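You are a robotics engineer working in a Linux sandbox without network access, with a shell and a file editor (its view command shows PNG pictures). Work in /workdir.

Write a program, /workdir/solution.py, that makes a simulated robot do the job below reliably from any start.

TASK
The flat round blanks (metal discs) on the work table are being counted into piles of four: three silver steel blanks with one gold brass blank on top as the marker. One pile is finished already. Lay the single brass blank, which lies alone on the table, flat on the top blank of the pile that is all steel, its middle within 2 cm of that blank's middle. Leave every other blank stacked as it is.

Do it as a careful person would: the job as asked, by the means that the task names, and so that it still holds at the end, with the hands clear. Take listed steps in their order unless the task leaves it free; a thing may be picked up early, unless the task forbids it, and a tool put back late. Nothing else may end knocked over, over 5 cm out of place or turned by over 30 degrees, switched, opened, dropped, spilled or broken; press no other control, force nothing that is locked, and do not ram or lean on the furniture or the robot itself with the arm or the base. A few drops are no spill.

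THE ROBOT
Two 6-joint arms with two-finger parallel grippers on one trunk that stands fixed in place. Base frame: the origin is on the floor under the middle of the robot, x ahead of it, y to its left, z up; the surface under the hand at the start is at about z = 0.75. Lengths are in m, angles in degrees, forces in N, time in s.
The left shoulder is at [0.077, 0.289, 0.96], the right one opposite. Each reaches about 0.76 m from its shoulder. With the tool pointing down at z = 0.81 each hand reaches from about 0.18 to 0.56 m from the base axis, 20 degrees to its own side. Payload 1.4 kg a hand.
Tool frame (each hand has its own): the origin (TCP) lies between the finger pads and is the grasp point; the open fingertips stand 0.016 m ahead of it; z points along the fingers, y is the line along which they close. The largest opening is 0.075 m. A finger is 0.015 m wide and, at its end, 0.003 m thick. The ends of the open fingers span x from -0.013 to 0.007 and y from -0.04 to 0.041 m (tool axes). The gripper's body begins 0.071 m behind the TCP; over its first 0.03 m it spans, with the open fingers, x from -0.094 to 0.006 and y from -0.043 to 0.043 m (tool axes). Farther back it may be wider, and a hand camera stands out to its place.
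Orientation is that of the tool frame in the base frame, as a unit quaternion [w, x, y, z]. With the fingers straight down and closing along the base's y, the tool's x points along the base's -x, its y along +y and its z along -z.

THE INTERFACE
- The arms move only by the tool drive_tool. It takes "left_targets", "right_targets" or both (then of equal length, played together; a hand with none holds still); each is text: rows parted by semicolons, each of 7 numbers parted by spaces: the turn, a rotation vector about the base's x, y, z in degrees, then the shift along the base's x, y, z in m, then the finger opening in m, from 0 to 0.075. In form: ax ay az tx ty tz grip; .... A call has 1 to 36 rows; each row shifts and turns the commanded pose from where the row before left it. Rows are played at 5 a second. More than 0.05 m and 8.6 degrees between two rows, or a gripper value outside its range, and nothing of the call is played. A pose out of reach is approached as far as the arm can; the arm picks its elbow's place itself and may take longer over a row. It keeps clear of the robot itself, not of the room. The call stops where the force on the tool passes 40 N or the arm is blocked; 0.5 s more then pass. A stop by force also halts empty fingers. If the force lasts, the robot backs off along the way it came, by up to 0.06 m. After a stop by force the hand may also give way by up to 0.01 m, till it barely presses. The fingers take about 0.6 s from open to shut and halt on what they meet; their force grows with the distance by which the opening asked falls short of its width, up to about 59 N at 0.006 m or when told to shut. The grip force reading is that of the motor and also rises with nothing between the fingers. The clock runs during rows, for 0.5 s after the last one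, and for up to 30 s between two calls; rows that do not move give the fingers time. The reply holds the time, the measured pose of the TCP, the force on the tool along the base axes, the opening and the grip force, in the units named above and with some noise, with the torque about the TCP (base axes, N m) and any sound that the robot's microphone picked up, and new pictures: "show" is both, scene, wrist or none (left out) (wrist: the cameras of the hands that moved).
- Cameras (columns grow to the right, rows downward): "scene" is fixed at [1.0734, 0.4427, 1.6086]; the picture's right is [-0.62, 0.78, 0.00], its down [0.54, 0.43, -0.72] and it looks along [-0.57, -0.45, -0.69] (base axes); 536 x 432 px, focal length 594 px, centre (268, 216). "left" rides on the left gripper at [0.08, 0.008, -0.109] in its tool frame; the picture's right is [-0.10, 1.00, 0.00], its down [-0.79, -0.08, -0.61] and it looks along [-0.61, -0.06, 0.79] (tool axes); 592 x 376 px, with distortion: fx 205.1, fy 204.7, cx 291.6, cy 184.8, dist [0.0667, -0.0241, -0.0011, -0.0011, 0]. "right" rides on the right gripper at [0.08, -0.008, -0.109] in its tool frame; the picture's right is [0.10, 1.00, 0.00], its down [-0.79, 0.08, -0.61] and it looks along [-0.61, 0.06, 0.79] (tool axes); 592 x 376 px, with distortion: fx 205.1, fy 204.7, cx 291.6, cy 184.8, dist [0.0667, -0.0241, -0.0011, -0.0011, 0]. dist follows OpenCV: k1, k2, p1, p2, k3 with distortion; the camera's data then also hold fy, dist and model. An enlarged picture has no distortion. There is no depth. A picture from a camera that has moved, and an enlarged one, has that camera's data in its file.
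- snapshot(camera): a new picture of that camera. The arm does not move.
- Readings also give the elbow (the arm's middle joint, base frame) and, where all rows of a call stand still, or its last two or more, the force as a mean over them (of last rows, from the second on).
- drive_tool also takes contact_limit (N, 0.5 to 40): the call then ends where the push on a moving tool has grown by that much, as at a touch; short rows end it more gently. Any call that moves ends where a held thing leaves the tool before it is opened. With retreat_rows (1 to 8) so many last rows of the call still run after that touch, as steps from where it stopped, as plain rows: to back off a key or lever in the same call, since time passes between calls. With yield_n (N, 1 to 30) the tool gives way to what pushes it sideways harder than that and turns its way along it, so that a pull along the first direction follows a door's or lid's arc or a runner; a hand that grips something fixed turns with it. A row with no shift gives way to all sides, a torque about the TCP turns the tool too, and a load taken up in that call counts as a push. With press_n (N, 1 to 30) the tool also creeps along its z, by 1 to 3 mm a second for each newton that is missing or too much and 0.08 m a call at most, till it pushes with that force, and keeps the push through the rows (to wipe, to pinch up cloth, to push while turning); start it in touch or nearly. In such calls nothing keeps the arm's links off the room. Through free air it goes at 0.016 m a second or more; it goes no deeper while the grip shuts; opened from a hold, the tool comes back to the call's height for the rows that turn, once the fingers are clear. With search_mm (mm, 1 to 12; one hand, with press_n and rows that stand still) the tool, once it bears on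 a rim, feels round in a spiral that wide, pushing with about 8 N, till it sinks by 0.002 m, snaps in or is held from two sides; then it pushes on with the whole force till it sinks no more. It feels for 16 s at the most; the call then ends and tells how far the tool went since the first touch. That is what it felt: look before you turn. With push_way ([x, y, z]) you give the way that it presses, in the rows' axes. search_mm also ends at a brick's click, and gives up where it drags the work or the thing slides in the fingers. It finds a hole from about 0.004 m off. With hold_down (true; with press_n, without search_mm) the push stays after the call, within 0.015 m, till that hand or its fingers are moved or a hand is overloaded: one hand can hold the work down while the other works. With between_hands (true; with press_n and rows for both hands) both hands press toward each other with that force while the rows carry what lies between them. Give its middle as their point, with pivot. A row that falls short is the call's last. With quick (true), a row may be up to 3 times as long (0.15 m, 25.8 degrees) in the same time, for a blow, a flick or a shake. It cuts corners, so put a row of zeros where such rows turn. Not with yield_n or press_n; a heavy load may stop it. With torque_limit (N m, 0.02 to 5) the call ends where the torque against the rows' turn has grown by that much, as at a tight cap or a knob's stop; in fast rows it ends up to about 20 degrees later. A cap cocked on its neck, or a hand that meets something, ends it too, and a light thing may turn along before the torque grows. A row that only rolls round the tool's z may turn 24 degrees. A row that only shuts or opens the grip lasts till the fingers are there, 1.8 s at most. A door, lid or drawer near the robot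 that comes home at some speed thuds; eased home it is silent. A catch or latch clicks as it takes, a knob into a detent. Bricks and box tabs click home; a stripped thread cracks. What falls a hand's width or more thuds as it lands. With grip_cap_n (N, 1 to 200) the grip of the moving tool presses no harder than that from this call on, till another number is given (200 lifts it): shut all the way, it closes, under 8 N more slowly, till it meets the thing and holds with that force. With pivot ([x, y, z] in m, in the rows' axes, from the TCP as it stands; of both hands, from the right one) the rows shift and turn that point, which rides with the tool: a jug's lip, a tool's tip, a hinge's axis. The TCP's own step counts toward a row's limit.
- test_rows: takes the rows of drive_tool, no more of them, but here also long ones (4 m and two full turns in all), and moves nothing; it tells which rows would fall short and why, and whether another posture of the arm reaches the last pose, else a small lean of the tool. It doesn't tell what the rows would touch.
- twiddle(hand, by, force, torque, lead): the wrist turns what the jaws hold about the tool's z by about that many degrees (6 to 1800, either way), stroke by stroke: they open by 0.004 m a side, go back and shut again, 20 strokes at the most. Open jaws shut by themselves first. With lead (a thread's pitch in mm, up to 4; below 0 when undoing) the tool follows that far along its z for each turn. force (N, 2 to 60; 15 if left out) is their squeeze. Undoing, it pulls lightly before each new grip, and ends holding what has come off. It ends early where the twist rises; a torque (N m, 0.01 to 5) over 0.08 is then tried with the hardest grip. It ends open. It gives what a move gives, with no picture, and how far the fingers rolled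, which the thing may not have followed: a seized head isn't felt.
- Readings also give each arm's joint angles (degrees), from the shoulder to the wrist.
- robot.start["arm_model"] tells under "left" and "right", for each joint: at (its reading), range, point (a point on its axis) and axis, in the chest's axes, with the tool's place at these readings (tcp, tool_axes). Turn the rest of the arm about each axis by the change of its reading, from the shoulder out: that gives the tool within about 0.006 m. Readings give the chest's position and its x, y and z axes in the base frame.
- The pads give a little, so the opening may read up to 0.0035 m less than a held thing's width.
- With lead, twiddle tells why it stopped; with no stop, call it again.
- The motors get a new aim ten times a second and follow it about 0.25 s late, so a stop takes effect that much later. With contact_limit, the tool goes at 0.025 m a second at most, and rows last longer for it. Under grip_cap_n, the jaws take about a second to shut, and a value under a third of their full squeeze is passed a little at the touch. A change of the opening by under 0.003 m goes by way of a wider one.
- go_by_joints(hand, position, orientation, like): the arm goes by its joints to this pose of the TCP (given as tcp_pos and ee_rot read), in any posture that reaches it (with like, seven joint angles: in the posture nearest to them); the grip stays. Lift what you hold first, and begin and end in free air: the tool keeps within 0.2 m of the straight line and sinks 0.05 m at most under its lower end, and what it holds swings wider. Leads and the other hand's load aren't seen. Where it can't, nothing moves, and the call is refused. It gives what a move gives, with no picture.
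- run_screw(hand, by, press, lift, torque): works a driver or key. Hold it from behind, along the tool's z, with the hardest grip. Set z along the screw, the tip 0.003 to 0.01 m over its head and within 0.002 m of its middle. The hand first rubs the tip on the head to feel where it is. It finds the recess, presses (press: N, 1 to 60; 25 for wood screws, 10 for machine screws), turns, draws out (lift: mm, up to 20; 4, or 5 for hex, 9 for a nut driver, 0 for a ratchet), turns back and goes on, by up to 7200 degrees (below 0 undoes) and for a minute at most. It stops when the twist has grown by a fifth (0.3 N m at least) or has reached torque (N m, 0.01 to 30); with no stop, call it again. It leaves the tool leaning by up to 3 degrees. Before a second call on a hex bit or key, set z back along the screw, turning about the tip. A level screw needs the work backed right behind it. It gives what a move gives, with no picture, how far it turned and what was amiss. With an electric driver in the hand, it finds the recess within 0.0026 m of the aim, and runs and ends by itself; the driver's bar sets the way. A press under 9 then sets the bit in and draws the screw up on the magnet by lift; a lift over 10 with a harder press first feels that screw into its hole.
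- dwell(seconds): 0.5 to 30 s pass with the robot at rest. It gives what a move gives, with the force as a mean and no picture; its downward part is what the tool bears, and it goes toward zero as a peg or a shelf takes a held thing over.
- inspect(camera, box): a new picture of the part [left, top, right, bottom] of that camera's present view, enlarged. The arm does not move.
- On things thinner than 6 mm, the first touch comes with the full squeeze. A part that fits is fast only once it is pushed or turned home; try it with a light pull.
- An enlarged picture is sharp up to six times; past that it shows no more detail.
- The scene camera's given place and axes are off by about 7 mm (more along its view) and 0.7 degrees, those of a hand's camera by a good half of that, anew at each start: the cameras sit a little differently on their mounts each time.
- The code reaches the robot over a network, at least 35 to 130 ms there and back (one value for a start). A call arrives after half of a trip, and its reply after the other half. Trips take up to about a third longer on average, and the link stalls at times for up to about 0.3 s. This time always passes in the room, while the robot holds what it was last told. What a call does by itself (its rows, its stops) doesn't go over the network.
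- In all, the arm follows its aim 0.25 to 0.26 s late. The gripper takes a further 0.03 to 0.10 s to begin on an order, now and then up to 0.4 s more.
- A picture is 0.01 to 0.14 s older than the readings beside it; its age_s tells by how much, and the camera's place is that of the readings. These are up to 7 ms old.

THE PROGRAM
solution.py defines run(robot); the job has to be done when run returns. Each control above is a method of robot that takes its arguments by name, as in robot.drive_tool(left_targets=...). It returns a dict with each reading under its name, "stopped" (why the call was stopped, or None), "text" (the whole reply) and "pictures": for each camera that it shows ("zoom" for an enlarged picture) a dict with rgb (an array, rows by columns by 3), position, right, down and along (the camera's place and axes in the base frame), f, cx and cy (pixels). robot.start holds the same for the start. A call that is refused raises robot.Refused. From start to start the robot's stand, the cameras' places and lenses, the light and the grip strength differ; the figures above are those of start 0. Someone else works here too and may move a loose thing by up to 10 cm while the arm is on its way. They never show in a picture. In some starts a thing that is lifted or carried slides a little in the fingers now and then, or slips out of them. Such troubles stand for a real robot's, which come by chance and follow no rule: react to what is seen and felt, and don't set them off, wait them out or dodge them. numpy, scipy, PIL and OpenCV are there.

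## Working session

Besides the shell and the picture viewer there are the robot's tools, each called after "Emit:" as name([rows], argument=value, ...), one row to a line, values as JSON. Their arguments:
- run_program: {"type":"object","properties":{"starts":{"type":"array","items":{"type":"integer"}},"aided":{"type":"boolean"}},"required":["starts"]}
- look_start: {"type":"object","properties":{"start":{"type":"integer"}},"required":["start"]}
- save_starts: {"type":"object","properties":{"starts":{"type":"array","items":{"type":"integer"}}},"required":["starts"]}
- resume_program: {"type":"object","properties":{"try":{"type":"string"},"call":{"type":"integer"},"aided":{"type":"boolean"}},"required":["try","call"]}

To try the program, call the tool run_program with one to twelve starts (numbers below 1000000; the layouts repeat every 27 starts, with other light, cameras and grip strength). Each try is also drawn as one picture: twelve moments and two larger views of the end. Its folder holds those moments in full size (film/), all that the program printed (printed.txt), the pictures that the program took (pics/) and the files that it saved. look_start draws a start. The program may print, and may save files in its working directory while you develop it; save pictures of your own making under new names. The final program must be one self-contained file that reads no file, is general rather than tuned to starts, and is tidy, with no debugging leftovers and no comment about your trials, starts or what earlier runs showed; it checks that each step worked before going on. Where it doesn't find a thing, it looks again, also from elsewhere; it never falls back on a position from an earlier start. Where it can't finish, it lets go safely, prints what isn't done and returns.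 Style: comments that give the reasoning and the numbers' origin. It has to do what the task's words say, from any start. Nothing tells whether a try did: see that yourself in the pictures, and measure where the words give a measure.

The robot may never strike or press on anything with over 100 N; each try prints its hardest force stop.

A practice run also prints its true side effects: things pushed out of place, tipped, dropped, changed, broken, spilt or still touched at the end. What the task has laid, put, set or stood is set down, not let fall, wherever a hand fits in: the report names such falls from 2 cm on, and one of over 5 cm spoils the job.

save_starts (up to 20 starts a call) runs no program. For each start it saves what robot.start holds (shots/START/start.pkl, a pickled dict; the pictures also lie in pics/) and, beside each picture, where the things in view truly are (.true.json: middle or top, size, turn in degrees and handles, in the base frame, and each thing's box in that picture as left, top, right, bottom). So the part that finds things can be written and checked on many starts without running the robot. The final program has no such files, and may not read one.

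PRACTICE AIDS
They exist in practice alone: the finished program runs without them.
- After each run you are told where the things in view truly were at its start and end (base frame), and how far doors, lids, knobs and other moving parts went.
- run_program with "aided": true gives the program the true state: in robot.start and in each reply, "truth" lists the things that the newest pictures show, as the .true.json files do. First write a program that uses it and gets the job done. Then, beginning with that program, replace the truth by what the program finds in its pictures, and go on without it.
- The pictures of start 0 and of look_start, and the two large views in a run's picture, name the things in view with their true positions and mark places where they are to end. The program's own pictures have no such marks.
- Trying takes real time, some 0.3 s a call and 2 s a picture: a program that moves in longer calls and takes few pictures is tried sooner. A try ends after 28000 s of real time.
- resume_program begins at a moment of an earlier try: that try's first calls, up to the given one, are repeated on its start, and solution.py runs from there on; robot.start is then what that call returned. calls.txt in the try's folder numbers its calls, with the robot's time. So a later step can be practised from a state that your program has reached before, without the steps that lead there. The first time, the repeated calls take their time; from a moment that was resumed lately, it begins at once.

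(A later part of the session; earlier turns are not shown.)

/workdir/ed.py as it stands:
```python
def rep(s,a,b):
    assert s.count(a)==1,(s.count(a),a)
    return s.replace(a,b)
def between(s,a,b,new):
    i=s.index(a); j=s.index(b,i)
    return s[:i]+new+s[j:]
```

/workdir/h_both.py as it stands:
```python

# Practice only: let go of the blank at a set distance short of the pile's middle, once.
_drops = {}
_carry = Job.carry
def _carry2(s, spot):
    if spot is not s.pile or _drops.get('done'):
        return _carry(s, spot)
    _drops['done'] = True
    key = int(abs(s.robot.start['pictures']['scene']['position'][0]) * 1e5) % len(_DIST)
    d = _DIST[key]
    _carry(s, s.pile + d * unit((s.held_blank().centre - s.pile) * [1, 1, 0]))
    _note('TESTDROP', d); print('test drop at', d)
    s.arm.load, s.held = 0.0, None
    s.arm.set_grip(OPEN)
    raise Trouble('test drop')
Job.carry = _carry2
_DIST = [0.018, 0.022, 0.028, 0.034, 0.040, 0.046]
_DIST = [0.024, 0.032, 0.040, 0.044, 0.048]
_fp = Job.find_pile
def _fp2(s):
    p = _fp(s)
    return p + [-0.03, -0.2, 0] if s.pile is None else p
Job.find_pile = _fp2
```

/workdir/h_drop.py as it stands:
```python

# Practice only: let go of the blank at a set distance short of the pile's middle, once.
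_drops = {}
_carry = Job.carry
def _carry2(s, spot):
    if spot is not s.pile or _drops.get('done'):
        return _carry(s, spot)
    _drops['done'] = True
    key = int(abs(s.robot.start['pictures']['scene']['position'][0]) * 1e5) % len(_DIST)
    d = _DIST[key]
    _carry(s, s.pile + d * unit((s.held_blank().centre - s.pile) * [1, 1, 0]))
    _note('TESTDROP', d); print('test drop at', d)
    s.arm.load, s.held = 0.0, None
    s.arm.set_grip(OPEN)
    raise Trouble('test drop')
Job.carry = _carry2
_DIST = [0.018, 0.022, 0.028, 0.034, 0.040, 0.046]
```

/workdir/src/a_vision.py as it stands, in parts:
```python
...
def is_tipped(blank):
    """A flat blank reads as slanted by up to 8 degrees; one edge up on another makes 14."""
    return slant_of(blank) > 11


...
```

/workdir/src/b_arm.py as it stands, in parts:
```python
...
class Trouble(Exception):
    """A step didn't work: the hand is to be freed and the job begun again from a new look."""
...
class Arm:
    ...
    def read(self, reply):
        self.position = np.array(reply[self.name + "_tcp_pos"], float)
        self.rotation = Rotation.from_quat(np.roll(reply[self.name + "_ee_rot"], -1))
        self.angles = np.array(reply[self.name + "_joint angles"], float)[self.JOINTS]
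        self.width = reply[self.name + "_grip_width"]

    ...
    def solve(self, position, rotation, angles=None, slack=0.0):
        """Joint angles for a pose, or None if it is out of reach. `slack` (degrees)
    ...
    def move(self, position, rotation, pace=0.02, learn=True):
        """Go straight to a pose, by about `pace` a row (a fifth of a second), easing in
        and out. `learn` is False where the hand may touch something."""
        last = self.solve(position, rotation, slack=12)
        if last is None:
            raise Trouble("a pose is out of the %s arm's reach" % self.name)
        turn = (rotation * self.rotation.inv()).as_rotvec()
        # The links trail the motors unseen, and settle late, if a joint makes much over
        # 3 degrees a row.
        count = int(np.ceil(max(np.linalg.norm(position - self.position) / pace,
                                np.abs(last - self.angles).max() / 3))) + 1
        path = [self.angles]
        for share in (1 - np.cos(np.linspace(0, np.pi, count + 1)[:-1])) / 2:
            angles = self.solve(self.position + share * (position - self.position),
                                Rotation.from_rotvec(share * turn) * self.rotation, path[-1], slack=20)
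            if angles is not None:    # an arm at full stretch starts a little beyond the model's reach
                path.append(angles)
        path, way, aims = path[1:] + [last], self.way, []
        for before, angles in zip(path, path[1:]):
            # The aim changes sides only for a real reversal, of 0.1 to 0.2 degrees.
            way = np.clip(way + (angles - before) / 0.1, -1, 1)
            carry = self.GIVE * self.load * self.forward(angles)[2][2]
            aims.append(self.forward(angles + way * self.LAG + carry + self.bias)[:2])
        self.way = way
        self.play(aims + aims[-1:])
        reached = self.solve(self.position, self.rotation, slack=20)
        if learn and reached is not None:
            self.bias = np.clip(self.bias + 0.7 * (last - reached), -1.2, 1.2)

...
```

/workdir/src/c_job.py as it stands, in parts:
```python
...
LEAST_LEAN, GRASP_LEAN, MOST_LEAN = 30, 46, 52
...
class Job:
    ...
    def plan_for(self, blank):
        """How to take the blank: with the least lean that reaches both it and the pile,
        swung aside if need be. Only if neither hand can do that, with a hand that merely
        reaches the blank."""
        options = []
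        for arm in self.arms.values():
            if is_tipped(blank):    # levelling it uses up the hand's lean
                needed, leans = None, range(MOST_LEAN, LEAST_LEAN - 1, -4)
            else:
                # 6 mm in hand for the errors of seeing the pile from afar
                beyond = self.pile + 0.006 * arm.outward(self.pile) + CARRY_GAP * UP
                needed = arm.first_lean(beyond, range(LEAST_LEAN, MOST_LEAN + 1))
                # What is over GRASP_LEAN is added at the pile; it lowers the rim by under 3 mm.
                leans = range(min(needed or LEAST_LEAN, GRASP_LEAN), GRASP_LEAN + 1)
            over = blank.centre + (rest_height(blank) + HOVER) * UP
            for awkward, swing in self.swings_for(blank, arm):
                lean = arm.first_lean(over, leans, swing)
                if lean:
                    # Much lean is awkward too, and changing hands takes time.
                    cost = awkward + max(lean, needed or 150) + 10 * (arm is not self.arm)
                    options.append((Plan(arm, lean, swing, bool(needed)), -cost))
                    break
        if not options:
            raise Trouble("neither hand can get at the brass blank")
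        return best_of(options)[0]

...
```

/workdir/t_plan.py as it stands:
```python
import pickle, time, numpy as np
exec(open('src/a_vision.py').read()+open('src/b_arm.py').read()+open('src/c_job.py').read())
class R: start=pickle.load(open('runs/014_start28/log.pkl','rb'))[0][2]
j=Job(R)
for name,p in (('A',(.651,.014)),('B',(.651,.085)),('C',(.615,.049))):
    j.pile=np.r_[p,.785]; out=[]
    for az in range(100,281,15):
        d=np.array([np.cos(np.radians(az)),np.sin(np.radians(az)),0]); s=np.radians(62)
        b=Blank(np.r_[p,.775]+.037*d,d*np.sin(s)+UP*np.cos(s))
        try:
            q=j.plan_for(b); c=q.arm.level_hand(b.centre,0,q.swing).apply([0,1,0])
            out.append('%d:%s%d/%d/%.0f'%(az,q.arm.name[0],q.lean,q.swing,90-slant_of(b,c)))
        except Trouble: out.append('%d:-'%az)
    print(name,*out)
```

```bash
cd /workdir && python3 - <<'E'
from ed import *
s=open('src/b_arm.py').read()
s=between(s,'        last = self.solve(position, rotation, slack=12)','            # The aim changes sides','''        first, last = self.solve(self.position, self.rotation, slack=20), self.solve(position, rotation, slack=12)
        if last is None:
            raise Trouble("a pose is out of the %s arm's reach" % self.name)
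        # An arm at full stretch may start a little beyond the model's reach.
        path = [self.angles if first is None else first]
        turn = (rotation * self.rotation.inv()).as_rotvec()
        # The links trail the motors unseen, and settle late, if a joint makes much over
        # 3 degrees a row.
        count = int(np.ceil(max(np.linalg.norm(position - self.position) / pace,
                                np.abs(last - path[0]).max() / 3))) + 1
        for share in (1 - np.cos(np.linspace(0, np.pi, count + 1)[1:-1])) / 2:
            angles = self.solve(self.position + share * (position - self.position),
                                Rotation.from_rotvec(share * turn) * self.rotation, path[-1], slack=20)
            if angles is not None:
                path.append(angles)
        way, aims = self.way, []
        for before, angles in zip(path, path[1:] + [last]):
''')
open('src/b_arm.py','w').write(s)
s=open('src/c_job.py').read()
s=rep(s,'''            if is_tipped(blank):    # levelling it uses up the hand's lean
                needed, leans = None, range(MOST_LEAN, LEAST_LEAN - 1, -4)''','''            if is_tipped(blank):    # levelling it uses up the hand's lean, so start with much
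                needed, leans = None, (GRASP_LEAN, MOST_LEAN, LEAST_LEAN)''')
open('src/c_job.py','w').write(s)
s=open('h_both.py').read()
s=s.replace("* 1e5) % len","* 1e4 + .5) % len")
open('h_both.py','w').write(s)
E
python3 t_plan.py; cat h_drop.py > h_24.py; echo '_DIST=[0.024]' >> h_24.py; sed -n '/^_fp = /,$p' h_both.py >> h_24.py; ./build.sh h_24.py
```

```text
A 100:l52/-45/10 115:l46/-40/1 130:l46/-25/1 145:l46/-10/0 160:l46/5/1 175:r46/-35/0 190:r46/-20/1 205:r46/-5/2 220:r46/15/2 235:r46/30/1 250:r52/45/1 265:- 280:-
B 100:l52/-55/7 115:l46/-45/2 130:l46/-30/2 145:l46/-15/1 160:l46/0/0 175:l46/15/1 190:r52/-25/1 205:r46/-10/1 220:r46/5/2 235:r52/25/2 250:r52/25/12 265:- 280:-
C 100:l46/-60/1 115:l46/-45/2 130:l46/-25/2 145:l46/-10/1 160:l46/5/0 175:l46/20/0 190:r46/-25/1 205:r46/-5/2 220:r46/10/2 235:r46/25/1 250:r46/40/0 265:r52/45/9 280:-
1213 solution.py
```

Emit:
run_program(starts=[27,28,37,38], aided=true)

```text
start 27: the program ran to its end; ended at 341 s after 175 calls; force stops 0; side effects: none; picture: runs/015_start27/film.png
truly, at the start (base frame, m): brass blank middle [0.516, -0.092, 0.756], turned -135.0 degrees; steel blank middle [0.651, 0.014, 0.779], turned -135.0 degrees; green wheel button middle [0.332, -0.537, 0.814], slid to -0.0 (shut 0.0, open 0.004); red stop button middle [0.293, -0.576, 0.814], slid to -0.0 (shut 0.0, open 0.004); blue cycle button middle [0.255, -0.615, 0.814], slid to -0.0 (shut 0.0, open 0.004); yellow reset button middle [0.296, -0.657, 0.814], slid to -0.0 (shut 0.0, open 0.004); hatch switch middle [0.205, -0.665, 0.822], turned to 0.0 degrees (shut 0.0, open 90.0); white measure button middle [0.414, -0.443, 0.776], slid to -0.0 (shut 0.0, open 0.004); main switch middle [0.274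, -0.733, 0.821], turned to 90.0 degrees (shut 0.0, open 90.0); chuck switch middle [0.148, -0.721, 0.822], turned to 0.0 degrees (shut 0.0, open 90.0); steel blank middle [0.651, 0.014, 0.767], turned -135.0 degrees; steel blank middle [0.651, 0.014, 0.756], turned -135.0 degrees; emergency stop button middle [0.217, -0.79, 0.834], slid to 0.0 (shut 0.0, open 0.008); third table drawer middle [0.21, -0.385, 0.63], slid to 0.0 (shut 0.0, open 0.34); second table drawer middle [0.561, -0.033, 0.63], slid to 0.0 (shut 0.0, open 0.34)
truly, at the end (base frame, m): brass blank middle [0.65, 0.014, 0.791], turned -163.0 degrees; steel blank middle [0.651, 0.014, 0.779], turned -135.0 degrees; steel blank middle [0.651, 0.014, 0.767], turned -135.0 degrees; steel blank middle [0.651, 0.014, 0.756], turned -135.0 degrees; second table drawer middle [0.561, -0.033, 0.63], slid to 0.0 (shut 0.0, open 0.34); aluminium bearing housing middle [0.806, -0.127, 0.775], turned -117.0 degrees; brass blank middle [0.863, 0.057, 0.791], turned -135.0 degrees; steel blank middle [0.863, 0.057, 0.779], turned -135.0 degrees; steel blank middle [0.863, 0.057, 0.767], turned -135.0 degrees; steel blank middle [0.863, 0.057, 0.756], turned -135.0 degrees; rusty spigot middle [0.905, -0.127, 0.765], turned -135.0 degrees; white measure button middle [0.414, -0.443, 0.776], slid to -0.0 (shut 0.0, open 0.004)
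truly, parts that move: green wheel button slides from 0 (shut) to 4 (open) mm: -0 at the start, -0 to -0 on the way, -0 at the end; red stop button slides from 0 (shut) to 4 (open) mm: -0 at the start, -0 to -0 on the way, -0 at the end; blue cycle button slides from 0 (shut) to 4 (open) mm: -0 at the start, -0 to -0 on the way, -0 at the end; yellow reset button slides from 0 (shut) to 4 (open) mm: -0 at the start, -0 to -0 on the way, -0 at the end; hatch switch turns from 0 (shut) to 90 (open) degrees: 0 at the start, 0 to 0 on the way, 0 at the end; white measure button slides from 0 (shut) to 4 (open) mm: -0 at the start, -0 to -0 on the way, -0 at the end; main switch turns from 0 (shut) to 90 (open) degrees: 90 at the start, 90 to 90 on the way, 90 at the end; chuck switch turns from 0 (shut) to 90 (open) degrees: 0 at the start, 0 to 0 on the way, 0 at the end
Trouble: the pile is not seen where it was
test drop at 0.024
Trouble: test drop
Trouble: neither hand can get at the brass blank
Trouble: neither hand can get at the brass blank
Trouble: held as it is, the brass blank does not reach the pile
Trouble: the right arm was stopped: stopped in row 6 (right hand): the held thing left the tool; the commanded pose is now the measured one
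Trouble: the right arm was stopped: stopped in row 8 (right hand): the held thing left the tool; the commanded pose is now the measured one
Trouble: the right arm was stopped: stopped in row 14 (right hand): the held thing left the tool; the commanded pose is now the measured one
Trouble: the right arm was stopped: stopped in row 6 (right hand): the held thing left the tool; the commanded pose is now the measured one
The brass blank lies on the steel pile.

start 28: the program ran to its end; ended at 309 s after 134 calls; force stops 0; side effects: brass blank tipped; picture: runs/015_start28/film.png
truly, at the start (base frame, m): brass blank middle [0.516, -0.021, 0.756], turned -135.0 degrees; steel blank middle [0.651, 0.085, 0.779], turned -135.0 degrees; red stop button middle [0.293, -0.506, 0.814], slid to -0.0 (shut 0.0, open 0.004); green wheel button middle [0.332, -0.467, 0.814], slid to -0.0 (shut 0.0, open 0.004); blue cycle button middle [0.255, -0.544, 0.814], slid to -0.0 (shut 0.0, open 0.004); yellow reset button middle [0.296, -0.586, 0.814], slid to -0.0 (shut 0.0, open 0.004); hatch switch middle [0.205, -0.594, 0.822], turned to 0.0 degrees (shut 0.0, open 90.0); gauge probe middle [0.506, -0.414, 0.975], slid to 0.0 (shut 0.0, open 0.11); main switch middle [0.274, -0.663, 0.821], turned to 90.0 degrees (shut 0.0, open 90.0); white measure button middle [0.414, -0.372, 0.776], slid to -0.0 (shut 0.0, open 0.004); emergency stop button middle [0.217, -0.719, 0.834], slid to 0.0 (shut 0.0, open 0.008); third table drawer middle [0.21, -0.314, 0.63], slid to 0.0 (shut 0.0, open 0.34); red air valve middle [0.5, -0.8, 1.057], turned to 90.0 degrees (shut 0.0, open 90.0); steel blank middle [0.651, 0.085, 0.767], turned -135.0 degrees; steel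 blank middle [0.651, 0.085, 0.756], turned -135.0 degrees
truly, at the end (base frame, m): brass blank middle [0.584, 0.063, 0.756], turned -22.0 degrees; steel blank middle [0.651, 0.085, 0.779], turned -135.0 degrees; steel blank middle [0.651, 0.085, 0.767], turned -135.0 degrees; steel blank middle [0.651, 0.085, 0.756], turned -135.0 degrees; aluminium bearing housing middle [0.806, -0.057, 0.775], turned -117.0 degrees; brass blank middle [0.863, 0.127, 0.791], turned -135.0 degrees; steel blank middle [0.863, 0.127, 0.779], turned -135.0 degrees; steel blank middle [0.863, 0.127, 0.767], turned -135.0 degrees; steel blank middle [0.863, 0.127, 0.756], turned -135.0 degrees; green wheel button middle [0.332, -0.467, 0.814], slid to -0.0 (shut 0.0, open 0.004); gauge probe middle [0.506, -0.414, 0.975], slid to 0.0 (shut 0.0, open 0.11); second table drawer middle [0.561, 0.038, 0.63], slid to 0.0 (shut 0.0, open 0.34); white measure button middle [0.414, -0.372, 0.776], slid to -0.0 (shut 0.0, open 0.004); red stop button middle [0.293, -0.506, 0.814], slid to -0.0 (shut 0.0, open 0.004); blue cycle button middle [0.255, -0.544, 0.814], slid to -0.0 (shut 0.0, open 0.004); rusty spigot middle [0.905, -0.057, 0.765], turned -135.0 degrees
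truly, parts that move: red stop button slides from 0 (shut) to 4 (open) mm: -0 at the start, -0 to -0 on the way, -0 at the end; green wheel button slides from 0 (shut) to 4 (open) mm: -0 at the start, -0 to -0 on the way, -0 at the end; blue cycle button slides from 0 (shut) to 4 (open) mm: -0 at the start, -0 to -0 on the way, -0 at the end; yellow reset button slides from 0 (shut) to 4 (open) mm: -0 at the start, -0 to -0 on the way, -0 at the end; hatch switch turns from 0 (shut) to 90 (open) degrees: 0 at the start, 0 to 0 on the way, 0 at the end; gauge probe slides from 0 (shut) to 110 (open) mm: 0 at the start, 0 to 0 on the way, 0 at the end; main switch turns from 0 (shut) to 90 (open) degrees: 90 at the start, 90 to 90 on the way, 90 at the end; white measure button slides from 0 (shut) to 4 (open) mm: -0 at the start, -0 to -0 on the way, -0 at the end
Trouble: the pile is not seen where it was
Trouble: the left arm was stopped: stopped in row 9 (left hand): the held thing left the tool; the commanded pose is now the measured one
test drop at 0.024
Trouble: test drop
Trouble: the brass blank is no longer where it was
Trouble: the brass blank is no longer where it was
Trouble: the brass blank is no longer where it was
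Trouble: the brass blank is no longer where it was
Trouble: the brass blank is no longer where it was
Trouble: the brass blank is no longer where it was
Trouble: the brass blank is no longer where it was
Trouble: the brass blank is no longer where it was
Trouble: the brass blank is no longer where it was
Not done: the brass blank is not known to lie on the steel pile; the brass blank is no longer where it was

start 37: the program ran to its end; ended at 190 s after 98 calls; force stops 0; side effects: none; picture: runs/015_start37/film.png
truly, at the start (base frame, m): brass blank middle [0.516, -0.021, 0.756], turned -135.0 degrees; steel blank middle [0.651, 0.085, 0.779], turned -135.0 degrees; white measure button middle [0.414, -0.372, 0.776], slid to -0.0 (shut 0.0, open 0.004); gauge probe middle [0.506, -0.414, 0.975], slid to 0.0 (shut 0.0, open 0.11); steel blank middle [0.651, 0.085, 0.767], turned -135.0 degrees; steel blank middle [0.651, 0.085, 0.756], turned -135.0 degrees; green wheel button middle [0.332, -0.467, 0.814], slid to -0.0 (shut 0.0, open 0.004); third table drawer middle [0.21, -0.314, 0.63], slid to 0.0 (shut 0.0, open 0.34); second table drawer middle [0.561, 0.038, 0.63], slid to 0.0 (shut 0.0, open 0.34); red stop button middle [0.293, -0.506, 0.814], slid to -0.0 (shut 0.0, open 0.004); blue cycle button middle [0.255, -0.544, 0.814], slid to -0.0 (shut 0.0, open 0.004)
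truly, at the end (base frame, m): brass blank middle [0.654, 0.085, 0.791], turned -116.0 degrees; steel blank middle [0.652, 0.086, 0.779], turned -135.0 degrees; steel blank middle [0.651, 0.085, 0.767], turned -135.0 degrees; steel blank middle [0.651, 0.085, 0.756], turned -135.0 degrees; green wheel button middle [0.332, -0.467, 0.814], slid to -0.0 (shut 0.0, open 0.004); gauge probe middle [0.506, -0.414, 0.975], slid to 0.0 (shut 0.0, open 0.11); second table drawer middle [0.561, 0.038, 0.63], slid to 0.0 (shut 0.0, open 0.34); white measure button middle [0.414, -0.372, 0.776], slid to -0.0 (shut 0.0, open 0.004); red stop button middle [0.293, -0.506, 0.814], slid to -0.0 (shut 0.0, open 0.004); blue cycle button middle [0.255, -0.544, 0.814], slid to -0.0 (shut 0.0, open 0.004); yellow reset button middle [0.296, -0.586, 0.814], slid to -0.0 (shut 0.0, open 0.004); hatch switch middle [0.205, -0.594, 0.822], turned to 0.0 degrees (shut 0.0, open 90.0); brass blank middle [0.863, 0.127, 0.791], turned -135.0 degrees; steel blank middle [0.863, 0.127, 0.779], turned -135.0 degrees; aluminium bearing housing middle [0.806, -0.057, 0.775], turned -117.0 degrees; steel blank middle [0.863, 0.127, 0.767], turned -135.0 degrees
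truly, parts that move: white measure button slides from 0 (shut) to 4 (open) mm: -0 at the start, -0 to -0 on the way, -0 at the end; gauge probe slides from 0 (shut) to 110 (open) mm: 0 at the start, 0 to 0 on the way, 0 at the end; green wheel button slides from 0 (shut) to 4 (open) mm: -0 at the start, -0 to -0 on the way, -0 at the end; third table drawer slides from 0 (shut) to 340 (open) mm: 0 at the start, 0 to 0 on the way, 0 at the end; second table drawer slides from 0 (shut) to 340 (open) mm: 0 at the start, 0 to 0 on the way, 0 at the end; red stop button slides from 0 (shut) to 4 (open) mm: -0 at the start, -0 to -0 on the way, -0 at the end; blue cycle button slides from 0 (shut) to 4 (open) mm: -0 at the start, -0 to -0 on the way, -0 at the end; hatch switch turns from 0 (shut) to 90 (open) degrees: 0 at the start, 0 to 0 on the way, 0 at the end
Trouble: the pile is not seen where it was
test drop at 0.024
Trouble: test drop
Trouble: held as it is, the brass blank does not reach the pile
The brass blank lies on the steel pile.

start 38: the program ran to its end; ended at 226 s after 113 calls; force stops 0; side effects: none; picture: runs/015_start38/film.png
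truly, at the start (base frame, m): brass blank middle [0.481, -0.057, 0.756], turned -135.0 degrees; steel blank middle [0.615, 0.049, 0.779], turned -135.0 degrees; white measure button middle [0.379, -0.407, 0.776], slid to -0.0 (shut 0.0, open 0.004); gauge probe middle [0.47, -0.449, 0.975], slid to 0.0 (shut 0.0, open 0.11); steel blank middle [0.615, 0.049, 0.767], turned -135.0 degrees; steel blank middle [0.615, 0.049, 0.756], turned -135.0 degrees; second table drawer middle [0.526, 0.002, 0.63], slid to 0.0 (shut 0.0, open 0.34); third table drawer middle [0.174, -0.349, 0.63], slid to 0.0 (shut 0.0, open 0.34); aluminium bearing housing middle [0.771, -0.092, 0.775], turned -117.0 degrees
truly, at the end (base frame, m): brass blank middle [0.616, 0.049, 0.791], turned -144.0 degrees; steel blank middle [0.616, 0.05, 0.779], turned -135.0 degrees; steel blank middle [0.615, 0.05, 0.767], turned -135.0 degrees; steel blank middle [0.615, 0.05, 0.756], turned -135.0 degrees; gauge probe middle [0.47, -0.449, 0.975], slid to 0.0 (shut 0.0, open 0.11); second table drawer middle [0.526, 0.002, 0.63], slid to 0.0 (shut 0.0, open 0.34); white measure button middle [0.379, -0.407, 0.776], slid to -0.0 (shut 0.0, open 0.004); green wheel button middle [0.297, -0.502, 0.814], slid to -0.0 (shut 0.0, open 0.004); red stop button middle [0.258, -0.541, 0.814], slid to -0.0 (shut 0.0, open 0.004); blue cycle button middle [0.219, -0.58, 0.814], slid to -0.0 (shut 0.0, open 0.004); steel blank middle [0.827, 0.092, 0.779], turned -135.0 degrees; steel blank middle [0.827, 0.092, 0.767], turned -135.0 degrees; steel blank middle [0.827, 0.092, 0.756], turned -135.0 degrees; aluminium bearing housing middle [0.771, -0.092, 0.775], turned -117.0 degrees; yellow reset button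 middle [0.261, -0.622, 0.814], slid to -0.0 (shut 0.0, open 0.004); hatch switch middle [0.17, -0.629, 0.822], turned to 0.0 degrees (shut 0.0, open 90.0)
truly, parts that move: white measure button slides from 0 (shut) to 4 (open) mm: -0 at the start, -0 to -0 on the way, -0 at the end; gauge probe slides from 0 (shut) to 110 (open) mm: 0 at the start, 0 to 0 on the way, 0 at the end; second table drawer slides from 0 (shut) to 340 (open) mm: 0 at the start, 0 to 0 on the way, 0 at the end; third table drawer slides from 0 (shut) to 340 (open) mm: 0 at the start, 0 to 0 on the way, 0 at the end; green wheel button slides from 0 (shut) to 4 (open) mm: -0 at the start, -0 to -0 on the way, -0 at the end; red stop button slides from 0 (shut) to 4 (open) mm: -0 at the start, -0 to -0 on the way, -0 at the end; yellow reset button slides from 0 (shut) to 4 (open) mm: -0 at the start, -0 to -0 on the way, -0 at the end; main switch turns from 0 (shut) to 90 (open) degrees: 90 at the start, 90 to 90 on the way, 90 at the end
Trouble: the pile is not seen where it was
Trouble: the left arm was stopped: stopped in row 10 (left hand): the held thing left the tool; the commanded pose is now the measured one
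Trouble: the left arm was stopped: stopped in row 8 (left hand): the held thing left the tool; the commanded pose is now the measured one
Trouble: held as it is, the brass blank does not reach the pile
The brass blank lies on the steel pile.
```

```bash
cd /workdir && cat build.sh && cat runs/015_start28/notes.txt | head -150
```

```text
#!/bin/sh
cd /workdir; cat src/a_vision.py src/b_arm.py src/c_job.py > solution.py
[ "$1" = final ] || cat src/z_debug.py $1 >> solution.py
python3 -m py_compile solution.py && wc -l solution.py
find_blank
   #2 fit_blank [515.2 -20.3 740. ] n [0. 0.] s 0.65 true [516. -21. 756.]
   #2 fit_blank [516.5 -20.7 741.4] n [0. 0.] s 0.66 true [516. -21. 756.]
find_pile
   #4 fit_pile [648.6 86.9 766.9] s 0.72
   #5 fit_pile [664.2 78.1 788.7] s 0.38
   #6 fit_pile [195.7 -75.3 783.7] s 0.17
   #7 fit_pile [187.4 69.4 777.4] s 0.16
   #8 fit_pile [ 212.8 -126.6 765.1] s 0.18
plan right (30, 0, True)
approach
  move l t 7.1 by [-30.8 156.3 -5.8] err [ 0. -0.3 0.4] 0.5deg elbow 103.7 w 0.0749 bias [-0.2  0.1 -0.   0.1 -0.2 -0.3]
  move r t 13.2 by [ 223.4 404.6 -157.8] err [-0.5 0.3 -1. ] 0.4deg elbow 85.2 w 0.0749 bias [-0.1 -0.2  0.3 -0.3 -0.1 -0.1]
   #11 fit_blank [506. -26.8 748.3] n [-4.6 -6.8] s 0.35 true [516. -21. 756.]
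   #11 fit_blank [504.4 -28.1 747. ] n [ 3.8 -0.9] s 0.50 true [516. -21. 756.]
   #12 fit_fingers [ 4.3 0.9 -1.7] s 0.69
   #13 fit_pile [ 668.9 -128.6 771.3] s 0.12
   #13 fit_pile [640.1 -89. 771.8] s 0.07
TROUBLE in approach the pile is not seen where it was
clear_hand
  move r t 18.8 by [-19.7 -11.6 31.8] err [0.4 0.5 0.5] 0.5deg elbow 86.0 w 0.0749 bias [-0.1  0.  -0.1  0.1 -0.2 -0.1]
find_blank
   #16 fit_blank [502.2 -31.1 747.2] n [ 4.3 -1. ] s 0.56 true [516. -21. 756.]
   #16 fit_blank [502.2 -31.1 747.3] n [ 4.2 -1.1] s 0.56 true [516. -21. 756.]
find_pile
   #18 fit_pile [644.4 74. 764. ] s 0.65
   #19 fit_pile [613.1 48.8 777.7] s 0.18
   #20 fit_pile [372.6 397.3 792.7] s 0.14
   #21 fit_pile [481.4 440.7 784.5] s 0.17
   #22 fit_pile [373.1 429.4 783.7] s 0.13
plan left (36, 0, True)
approach
  move r t 32.2 by [-204.3 -243.6 119.5] err [-0.8 -0.7 1.4] 0.5deg elbow 103.8 w 0.0749 bias [ 0.2  0.3 -0.1  0.1 -0.   0.1]
  move l t 37.7 by [ 197.2 -304.5 -151.5] err [-0.5 0.2 -1.1] 0.5deg elbow 92.8 w 0.0749 bias [-0.1 -0.   0.1 -0.2 -0.  -0.1]
   #25 fit_blank [514.4 -11.9 742.5] n [ 2.7 -0.2] s 0.50 true [516. -21. 756.]
   #25 fit_blank [514.4 -11.9 742.4] n [ 2.9 -0.2] s 0.50 true [516. -21. 756.]
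   #26 fit_fingers [1.1 1.2 2.3] s 0.60
   #27 fit_pile [647.  95.4 769.1] s 0.45
   #27 fit_pile [648.4 95.6 768.4] s 0.44
plan left (37, 0, True)
line_up
  move l t 45.6 by [44.2 -5.6 3.7] err [ 1.1 0.9 -2.3] 0.4deg elbow 75.3 w 0.0749 bias [-0.1 -0.3  0.4 -0.4 -0.2  0. ]
  move l t 48.6 by [ -0.4 -1. -73.3] err [-0.5 1.4 0.5] 0.3deg elbow 81.3 w 0.0749 bias [-0.  -0.2  0.4 -0.6 -0.2  0.2]
   #30 fit_blank [519.1 -14.7 744.5] n [ 2.1 -0.6] s 0.48 true [516. -21. 756.]
   #30 fit_blank [519.3 -14.9 744.4] n [ 2.1 -0.5] s 0.49 true [516. -21. 756.]
  move l t 52.2 by [ 5.2 -4.5 1.5] err [-0.6 -0.9 0.6] 0.1deg elbow 78.9 w 0.0749 bias [-0.1 -0.2  0.4 -0.6 -0.1  0.1]
   #32 fit_blank [518. -16.5 744.8] n [ 2.5 -0.1] s 0.50 true [516. -21. 756.]
   #32 fit_blank [518.2 -16.6 744.8] n [ 2.3 -0. ] s 0.50 true [516. -21. 756.]
  move l t 55.9 by [ -1.5 -0.5 -18.8] err [-0.3 -0.4 0.9] 0.2deg elbow 80.5 w 0.0749 bias [-0.1 -0.2  0.4 -0.6 -0.1  0.1]
   #34 fit_blank [517.8 -16.6 745.2] n [ 3.1 -1.7] s 0.51 true [516. -21. 756.]
   #34 fit_blank [517.9 -16.7 745.2] n [ 3.  -1.6] s 0.51 true [516. -21. 756.]
grasp
  move l t 61.9 by [ 1.1 -0.6 22. ] err [-1.2 0.6 -1.2] 0.1deg elbow 80.3 w 0.0484 bias [-0.1 -0.  -0.2 -0.2 -0.2  0.1]
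   #37 fit_blank [519.1 -16.7 765.9] n [ 2.9 -1.3] s 0.52 true [516. -20. 776.]
  held [-2.2 0.2 -3.6] lean -38.8 roll -0.3
bring_near_pile
STOP stopped in row 9 (left hand): the held thing left the tool; the commanded pose is now the measured one
  move l t 65.4 by [59. 46.6 1.3] err [ 5. -5.4 11.8] 2.3deg elbow 70.0 w 0.0 bias [-0.1 -0.  -0.2 -0.2 -0.2  0.1]
TROUBLE in bring_near_pile the left arm was stopped: stopped in row 9 (left hand): the held thing left the tool; the commanded pose is now the measured one
clear_hand
  move l t 69.7 by [ 0.  0. 57.2] err [-0.2 0.5 -0. ] 0.0deg elbow 65.4 w 0.0749 bias [-0.1  0.  -0.3 -0.1 -0.2  0.1]
  move l t 71.9 by [-88.4 46.7 28.8] err [ 0.7 -0.2 0.3] 0.4deg elbow 83.0 w 0.0749 bias [-0.   0.  -0.2 -0.1  0.1  0.3]
find_blank
   #43 fit_blank [530.5  2.8 741.6] n [3.  0.4] s 0.53 true [533. -7. 756.]
   #43 fit_blank [530.8  2.5 741.1] n [3.  0.7] s 0.53 true [533. -7. 756.]
plan left (39, 0, True)
approach
  move l t 77.3 by [ 2.2 -46.8 -28.9] err [-1.9 -0.1 -0.2] 0.4deg elbow 91.8 w 0.0749 bias [-0.1  0.1 -0.4 -0.1  0.1 -0.1]
   #45 fit_blank [531.1  1.3 741.7] n [ 2.2 -0.9] s 0.51 true [533. -7. 756.]
   #45 fit_blank [531.6  1.1 741.3] n [ 2.1 -0.6] s 0.51 true [533. -7. 756.]
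   #46 fit_pile [651.1 94.1 766.3] s 0.50
   #46 fit_pile [651.9 94.2 765.8] s 0.51
plan left (38, 0, True)
line_up
  move l t 83.1 by [ 36.3 -23.4  0.2] err [ 0.1 -1.1 -0. ] 0.4deg elbow 75.1 w 0.0749 bias [-0.1  0.3 -0.8  0.4  0.  -0.1]
  move l t 86.2 by [ 0.5  0.9 -76.6] err [-0.3 1.3 -2.5] 0.3deg elbow 80.2 w 0.0749 bias [-0.1  0.1 -0.9  0.5 -0.   0.1]
   #49 fit_blank [535.7 -0.4 744.6] n [ 3.  -1.7] s 0.48 true [533. -7. 756.]
   #49 fit_blank [535.7 -0.3 744.6] n [ 2.6 -1.9] s 0.48 true [533. -7. 756.]
  move l t 89.7 by [ 4.5 -3.1 5.7] err [-0.3 -1.9 1.7] 0.5deg elbow 77.3 w 0.0749 bias [-0.2  0.2 -0.7  0.4  0.2  0.2]
   #51 fit_blank [535.1 -1.7 744.9] n [ 2.5 -0.1] s 0.48 true [533. -7. 756.]
   #51 fit_blank [534.9 -1.5 745. ] n [ 2.8 -0. ] s 0.48 true [533. -7. 756.]
  move l t 93.4 by [ -1.3  1.3 -19.9] err [0.6 0.6 0.6] 0.2deg elbow 78.3 w 0.0749 bias [-0.2  0.2 -0.7  0.4  0.2  0.2]
   #53 fit_blank [536.9 -1.2 744.7] n [ 2.9 -1.8] s 0.49 true [533. -7. 756.]
   #53 fit_blank [536.9 -1.2 744.7] n [ 3.  -1.7] s 0.49 true [533. -7. 756.]
grasp
  move l t 98.8 by [ 1.2 -0.7 22. ] err [0.3 0.3 0.4] 0.5deg elbow 76.7 w 0.0486 bias [-0.1 -0.  -0.1 -0.4  0.3  0.2]
   #56 fit_blank [538.4 -1. 767.4] n [ 3.6 -1.1] s 0.50 true [534. -6. 778.]
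  held [-2.7 0.2 -3.2] lean -38.8 roll 0.3
bring_near_pile
  move l t 102.2 by [44.4 33.5 -0.8] err [-0.1 1.2 1.7] 0.3deg elbow 68.0 w 0.0486 bias [-0.1  0.2 -0.3 -0.4  0.3  0.1]
   #58 fit_blank [583.7 33.8 767.9] n [ 3.6 -1.2] s 0.49 true [579. 29. 779.]
  held [-3.  0.3 -2.4] lean -39.6 roll -0.0
   #59 fit_pile [654.5 91.4 771.2] s 0.57
   #59 fit_pile [655.  91.3 771. ] s 0.57
  apart 91.4
carry
  move l t 105.7 by [ 0.  0. 15.8] err [-0.2 0.5 -1.5] 0.2deg elbow 67.8 w 0.0486 bias [-0.   0.3 -0.7  0.1  0.3  0.1]
  move l t 107.9 by [53.2 41.3 1.5] err [0.5 1.4 1.7] 0.1deg elbow 50.6 w 0.0486 bias [ 0.1  0.3 -0.5 -0.3  0.3  0.2]
TESTDROP 0.024
clear_hand
  move l t 112.1 by [ 0.  0. 53.4] err [ 4.9 0. -1. ] 2.5deg elbow 26.1 w 0.0746 bias [ 0.2 -1.2  1.2 -1.2  0.3  0.3]
  move l t 113.0 by [-93.3 36.  29.5] err [ 88.1 -33.9 -26.5] 3.8deg elbow 16.9 w 0.0746 bias [ 0.1 -1.2  1.2 -1.2  0.2  0.2]
find_blank
   #66 fit_blank [568.2 76.9 749.1] n [-10.7  -2.6] s 0.25 true [584. 63. 756.]
   #66 fit_blank [576.2 69.4 741.9] n [  7.  -19.3] s 0.18 true [584. 63. 756.]
   #66 fit_blank [585.  65.5 717. ] n [-26.7  27.3] s 0.22 true [584. 63. 756.]
   #66 fit_blank [572.2 73.5 740.6] n [-28.4  23.7] s 0.26 true [584. 63. 756.]
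   #66 fit_blank [580.9 68.2 724.5] n [-28.8  14. ] s 0.25 true [584. 63. 756.]
   #68 fit_blank [581.5 65.3 737.6] n [0. 0.] s 0.64 true [584. 63. 756.]
   #68 fit_blank [580.7 65.7 736.7] n [0. 0.] s 0.64 true [584. 63. 756.]
plan left (40, 5, True)
approach
  move l t 129.2 by [-70.9 -9.9 -2.2] err [77.8 7.7 18.2] 4.1deg elbow 17.1 w 0.0746 bias [ 1.2 -1.2  1.2 -1.2  1.2  1.2]
   #70 fit_blank [597.4 58.9 746.1] n [2.6 7. ] s 0.07 true [584. 63. 756.]
   #70 fit_blank [577.6 70.9 754.1] n [ -2.5 -11.4] s 0.19 true [584. 63. 756.]
   #70 fit_blank [589.8 64.2 729.6] n [-25.7  31.5] s 0.23 true [584. 63. 756.]
   #70 fit_blank [590.4 63.8 728.7] n [-29.   25.8] s 0.23 true [584. 63. 756.]
   #70 fit_blank [590.6 63.2 728.1] n [-30.1  14.3] s 0.24 true [584. 63. 756.]
   #72 fit_blank [571.8 74.1 757.1] n [-8.6 -8.3] s 0.22 true [584. 63. 756.]
   #72 fit_blank [582.1 65.2 744.8] n [  6.  -17.5] s 0.16 true [584. 63. 756.]
   #72 fit_blank [580.7 64.7 736.3] n [-31.9  19.3] s 0.22 true [584. 63. 756.]
   #72 fit_blank [581.9 68. 737.4] n [-27.3  25.5] s 0.25 true [584. 63. 756.]
   #72 fit_blank [590.7 60. 720.5] n [-22.7  28.3] s 0.22 true [584. 63. 756.]
TROUBLE in approach the brass blank is no longer where it was
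clear_hand
  move l t 154.2 by [-93.3 35.9 10.5] err [ 93. -35.4 -13.4] 6.1deg elbow 16.1 w 0.0746 bias [ 1.2 -1.2  1.2 -1.2  1.2  1.2]
find_blank
   #75 fit_blank [572.1 74.1 756.7] n [-8.5 -8.6] s 0.23 true [584. 63. 756.]
   #75 fit_blank [572.3 74.1 756.1] n [-9.4 -6.8] s 0.23 true [584. 63. 756.]
   #75 fit_blank [579.1 68.4 741.8] n [-31.9  15. ] s 0.23 true [584. 63. 756.]
   #75 fit_blank [576.  71.4 748.1] n [-27.3  23.6] s 0.27 true [584. 63. 756.]
   #75 fit_blank [582.2 67.5 736.4] n [-22.7  29. ] s 0.21 true [584. 63. 756.]
   #77 fit_blank [582.2 65. 738.5] n [0. 0.] s 0.64 true [584. 63. 756.]
   #77 fit_blank [581.1 65.5 737.1] n [0. 0.] s 0.64 true [584. 63. 756.]
plan left (40, 5, True)
approach
  move l t 170.3 by [-77.5 -8.2 -15.3] err [77.5 8.3 15.1] 4.4deg elbow 16.1 w 0.0746 bias [ 1.2 -1.2  1.2 -1.2  1.2  1.2]
   #79 fit_blank [583.6 73. 780.4] n [-10.3   2.6] s 0.07 true [584. 63. 756.]
   #79 fit_blank [576.2 69.5 753. ] n [  0.3 -17.4] s 0.18 true [584. 63. 756.]
   #79 fit_blank [579.3 68.5 741.4] n [-31.4  14.9] s 0.22 true [584. 63. 756.]
   #79 fit_blank [575.2 71.9 748.8] n [-27.8  23.8] s 0.30 true [584. 63. 756.]
   #79 fit_blank [575.2 71.8 748.7] n [-27.6  23.8] s 0.30 true [584. 63. 756.]
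   #81 fit_blank [576.4 69.6 752.4] n [ -0.1 -16.4] s 0.18 true [584. 63. 756.]
   #81 fit_blank [580.9 65.8 747.4] n [  6.6 -18.8] s 0.17 true [584. 63. 756.]
   #81 fit_blank [596.1 57.8 711. ] n [-25.9  31.1] s 0.22 true [584. 63. 756.]
   #81 fit_blank [583.9 66.5 733.7] n [-28.1  27. ] s 0.23 true [584. 63. 756.]
   #81 fit_blank [574.9 72.3 750. ] n [-15.4   2.4] s 0.22 true [584. 63. 756.]
TROUBLE in approach the brass blank is no longer where it was
clear_hand
  move l t 197.2 by [-93.4 35.9 13.6] err [ 93.3 -36.1 -13.9] 6.0deg elbow 16.0 w 0.0746 bias [ 1.1 -1.2  1.2 -1.2  1.1  1.2]
```

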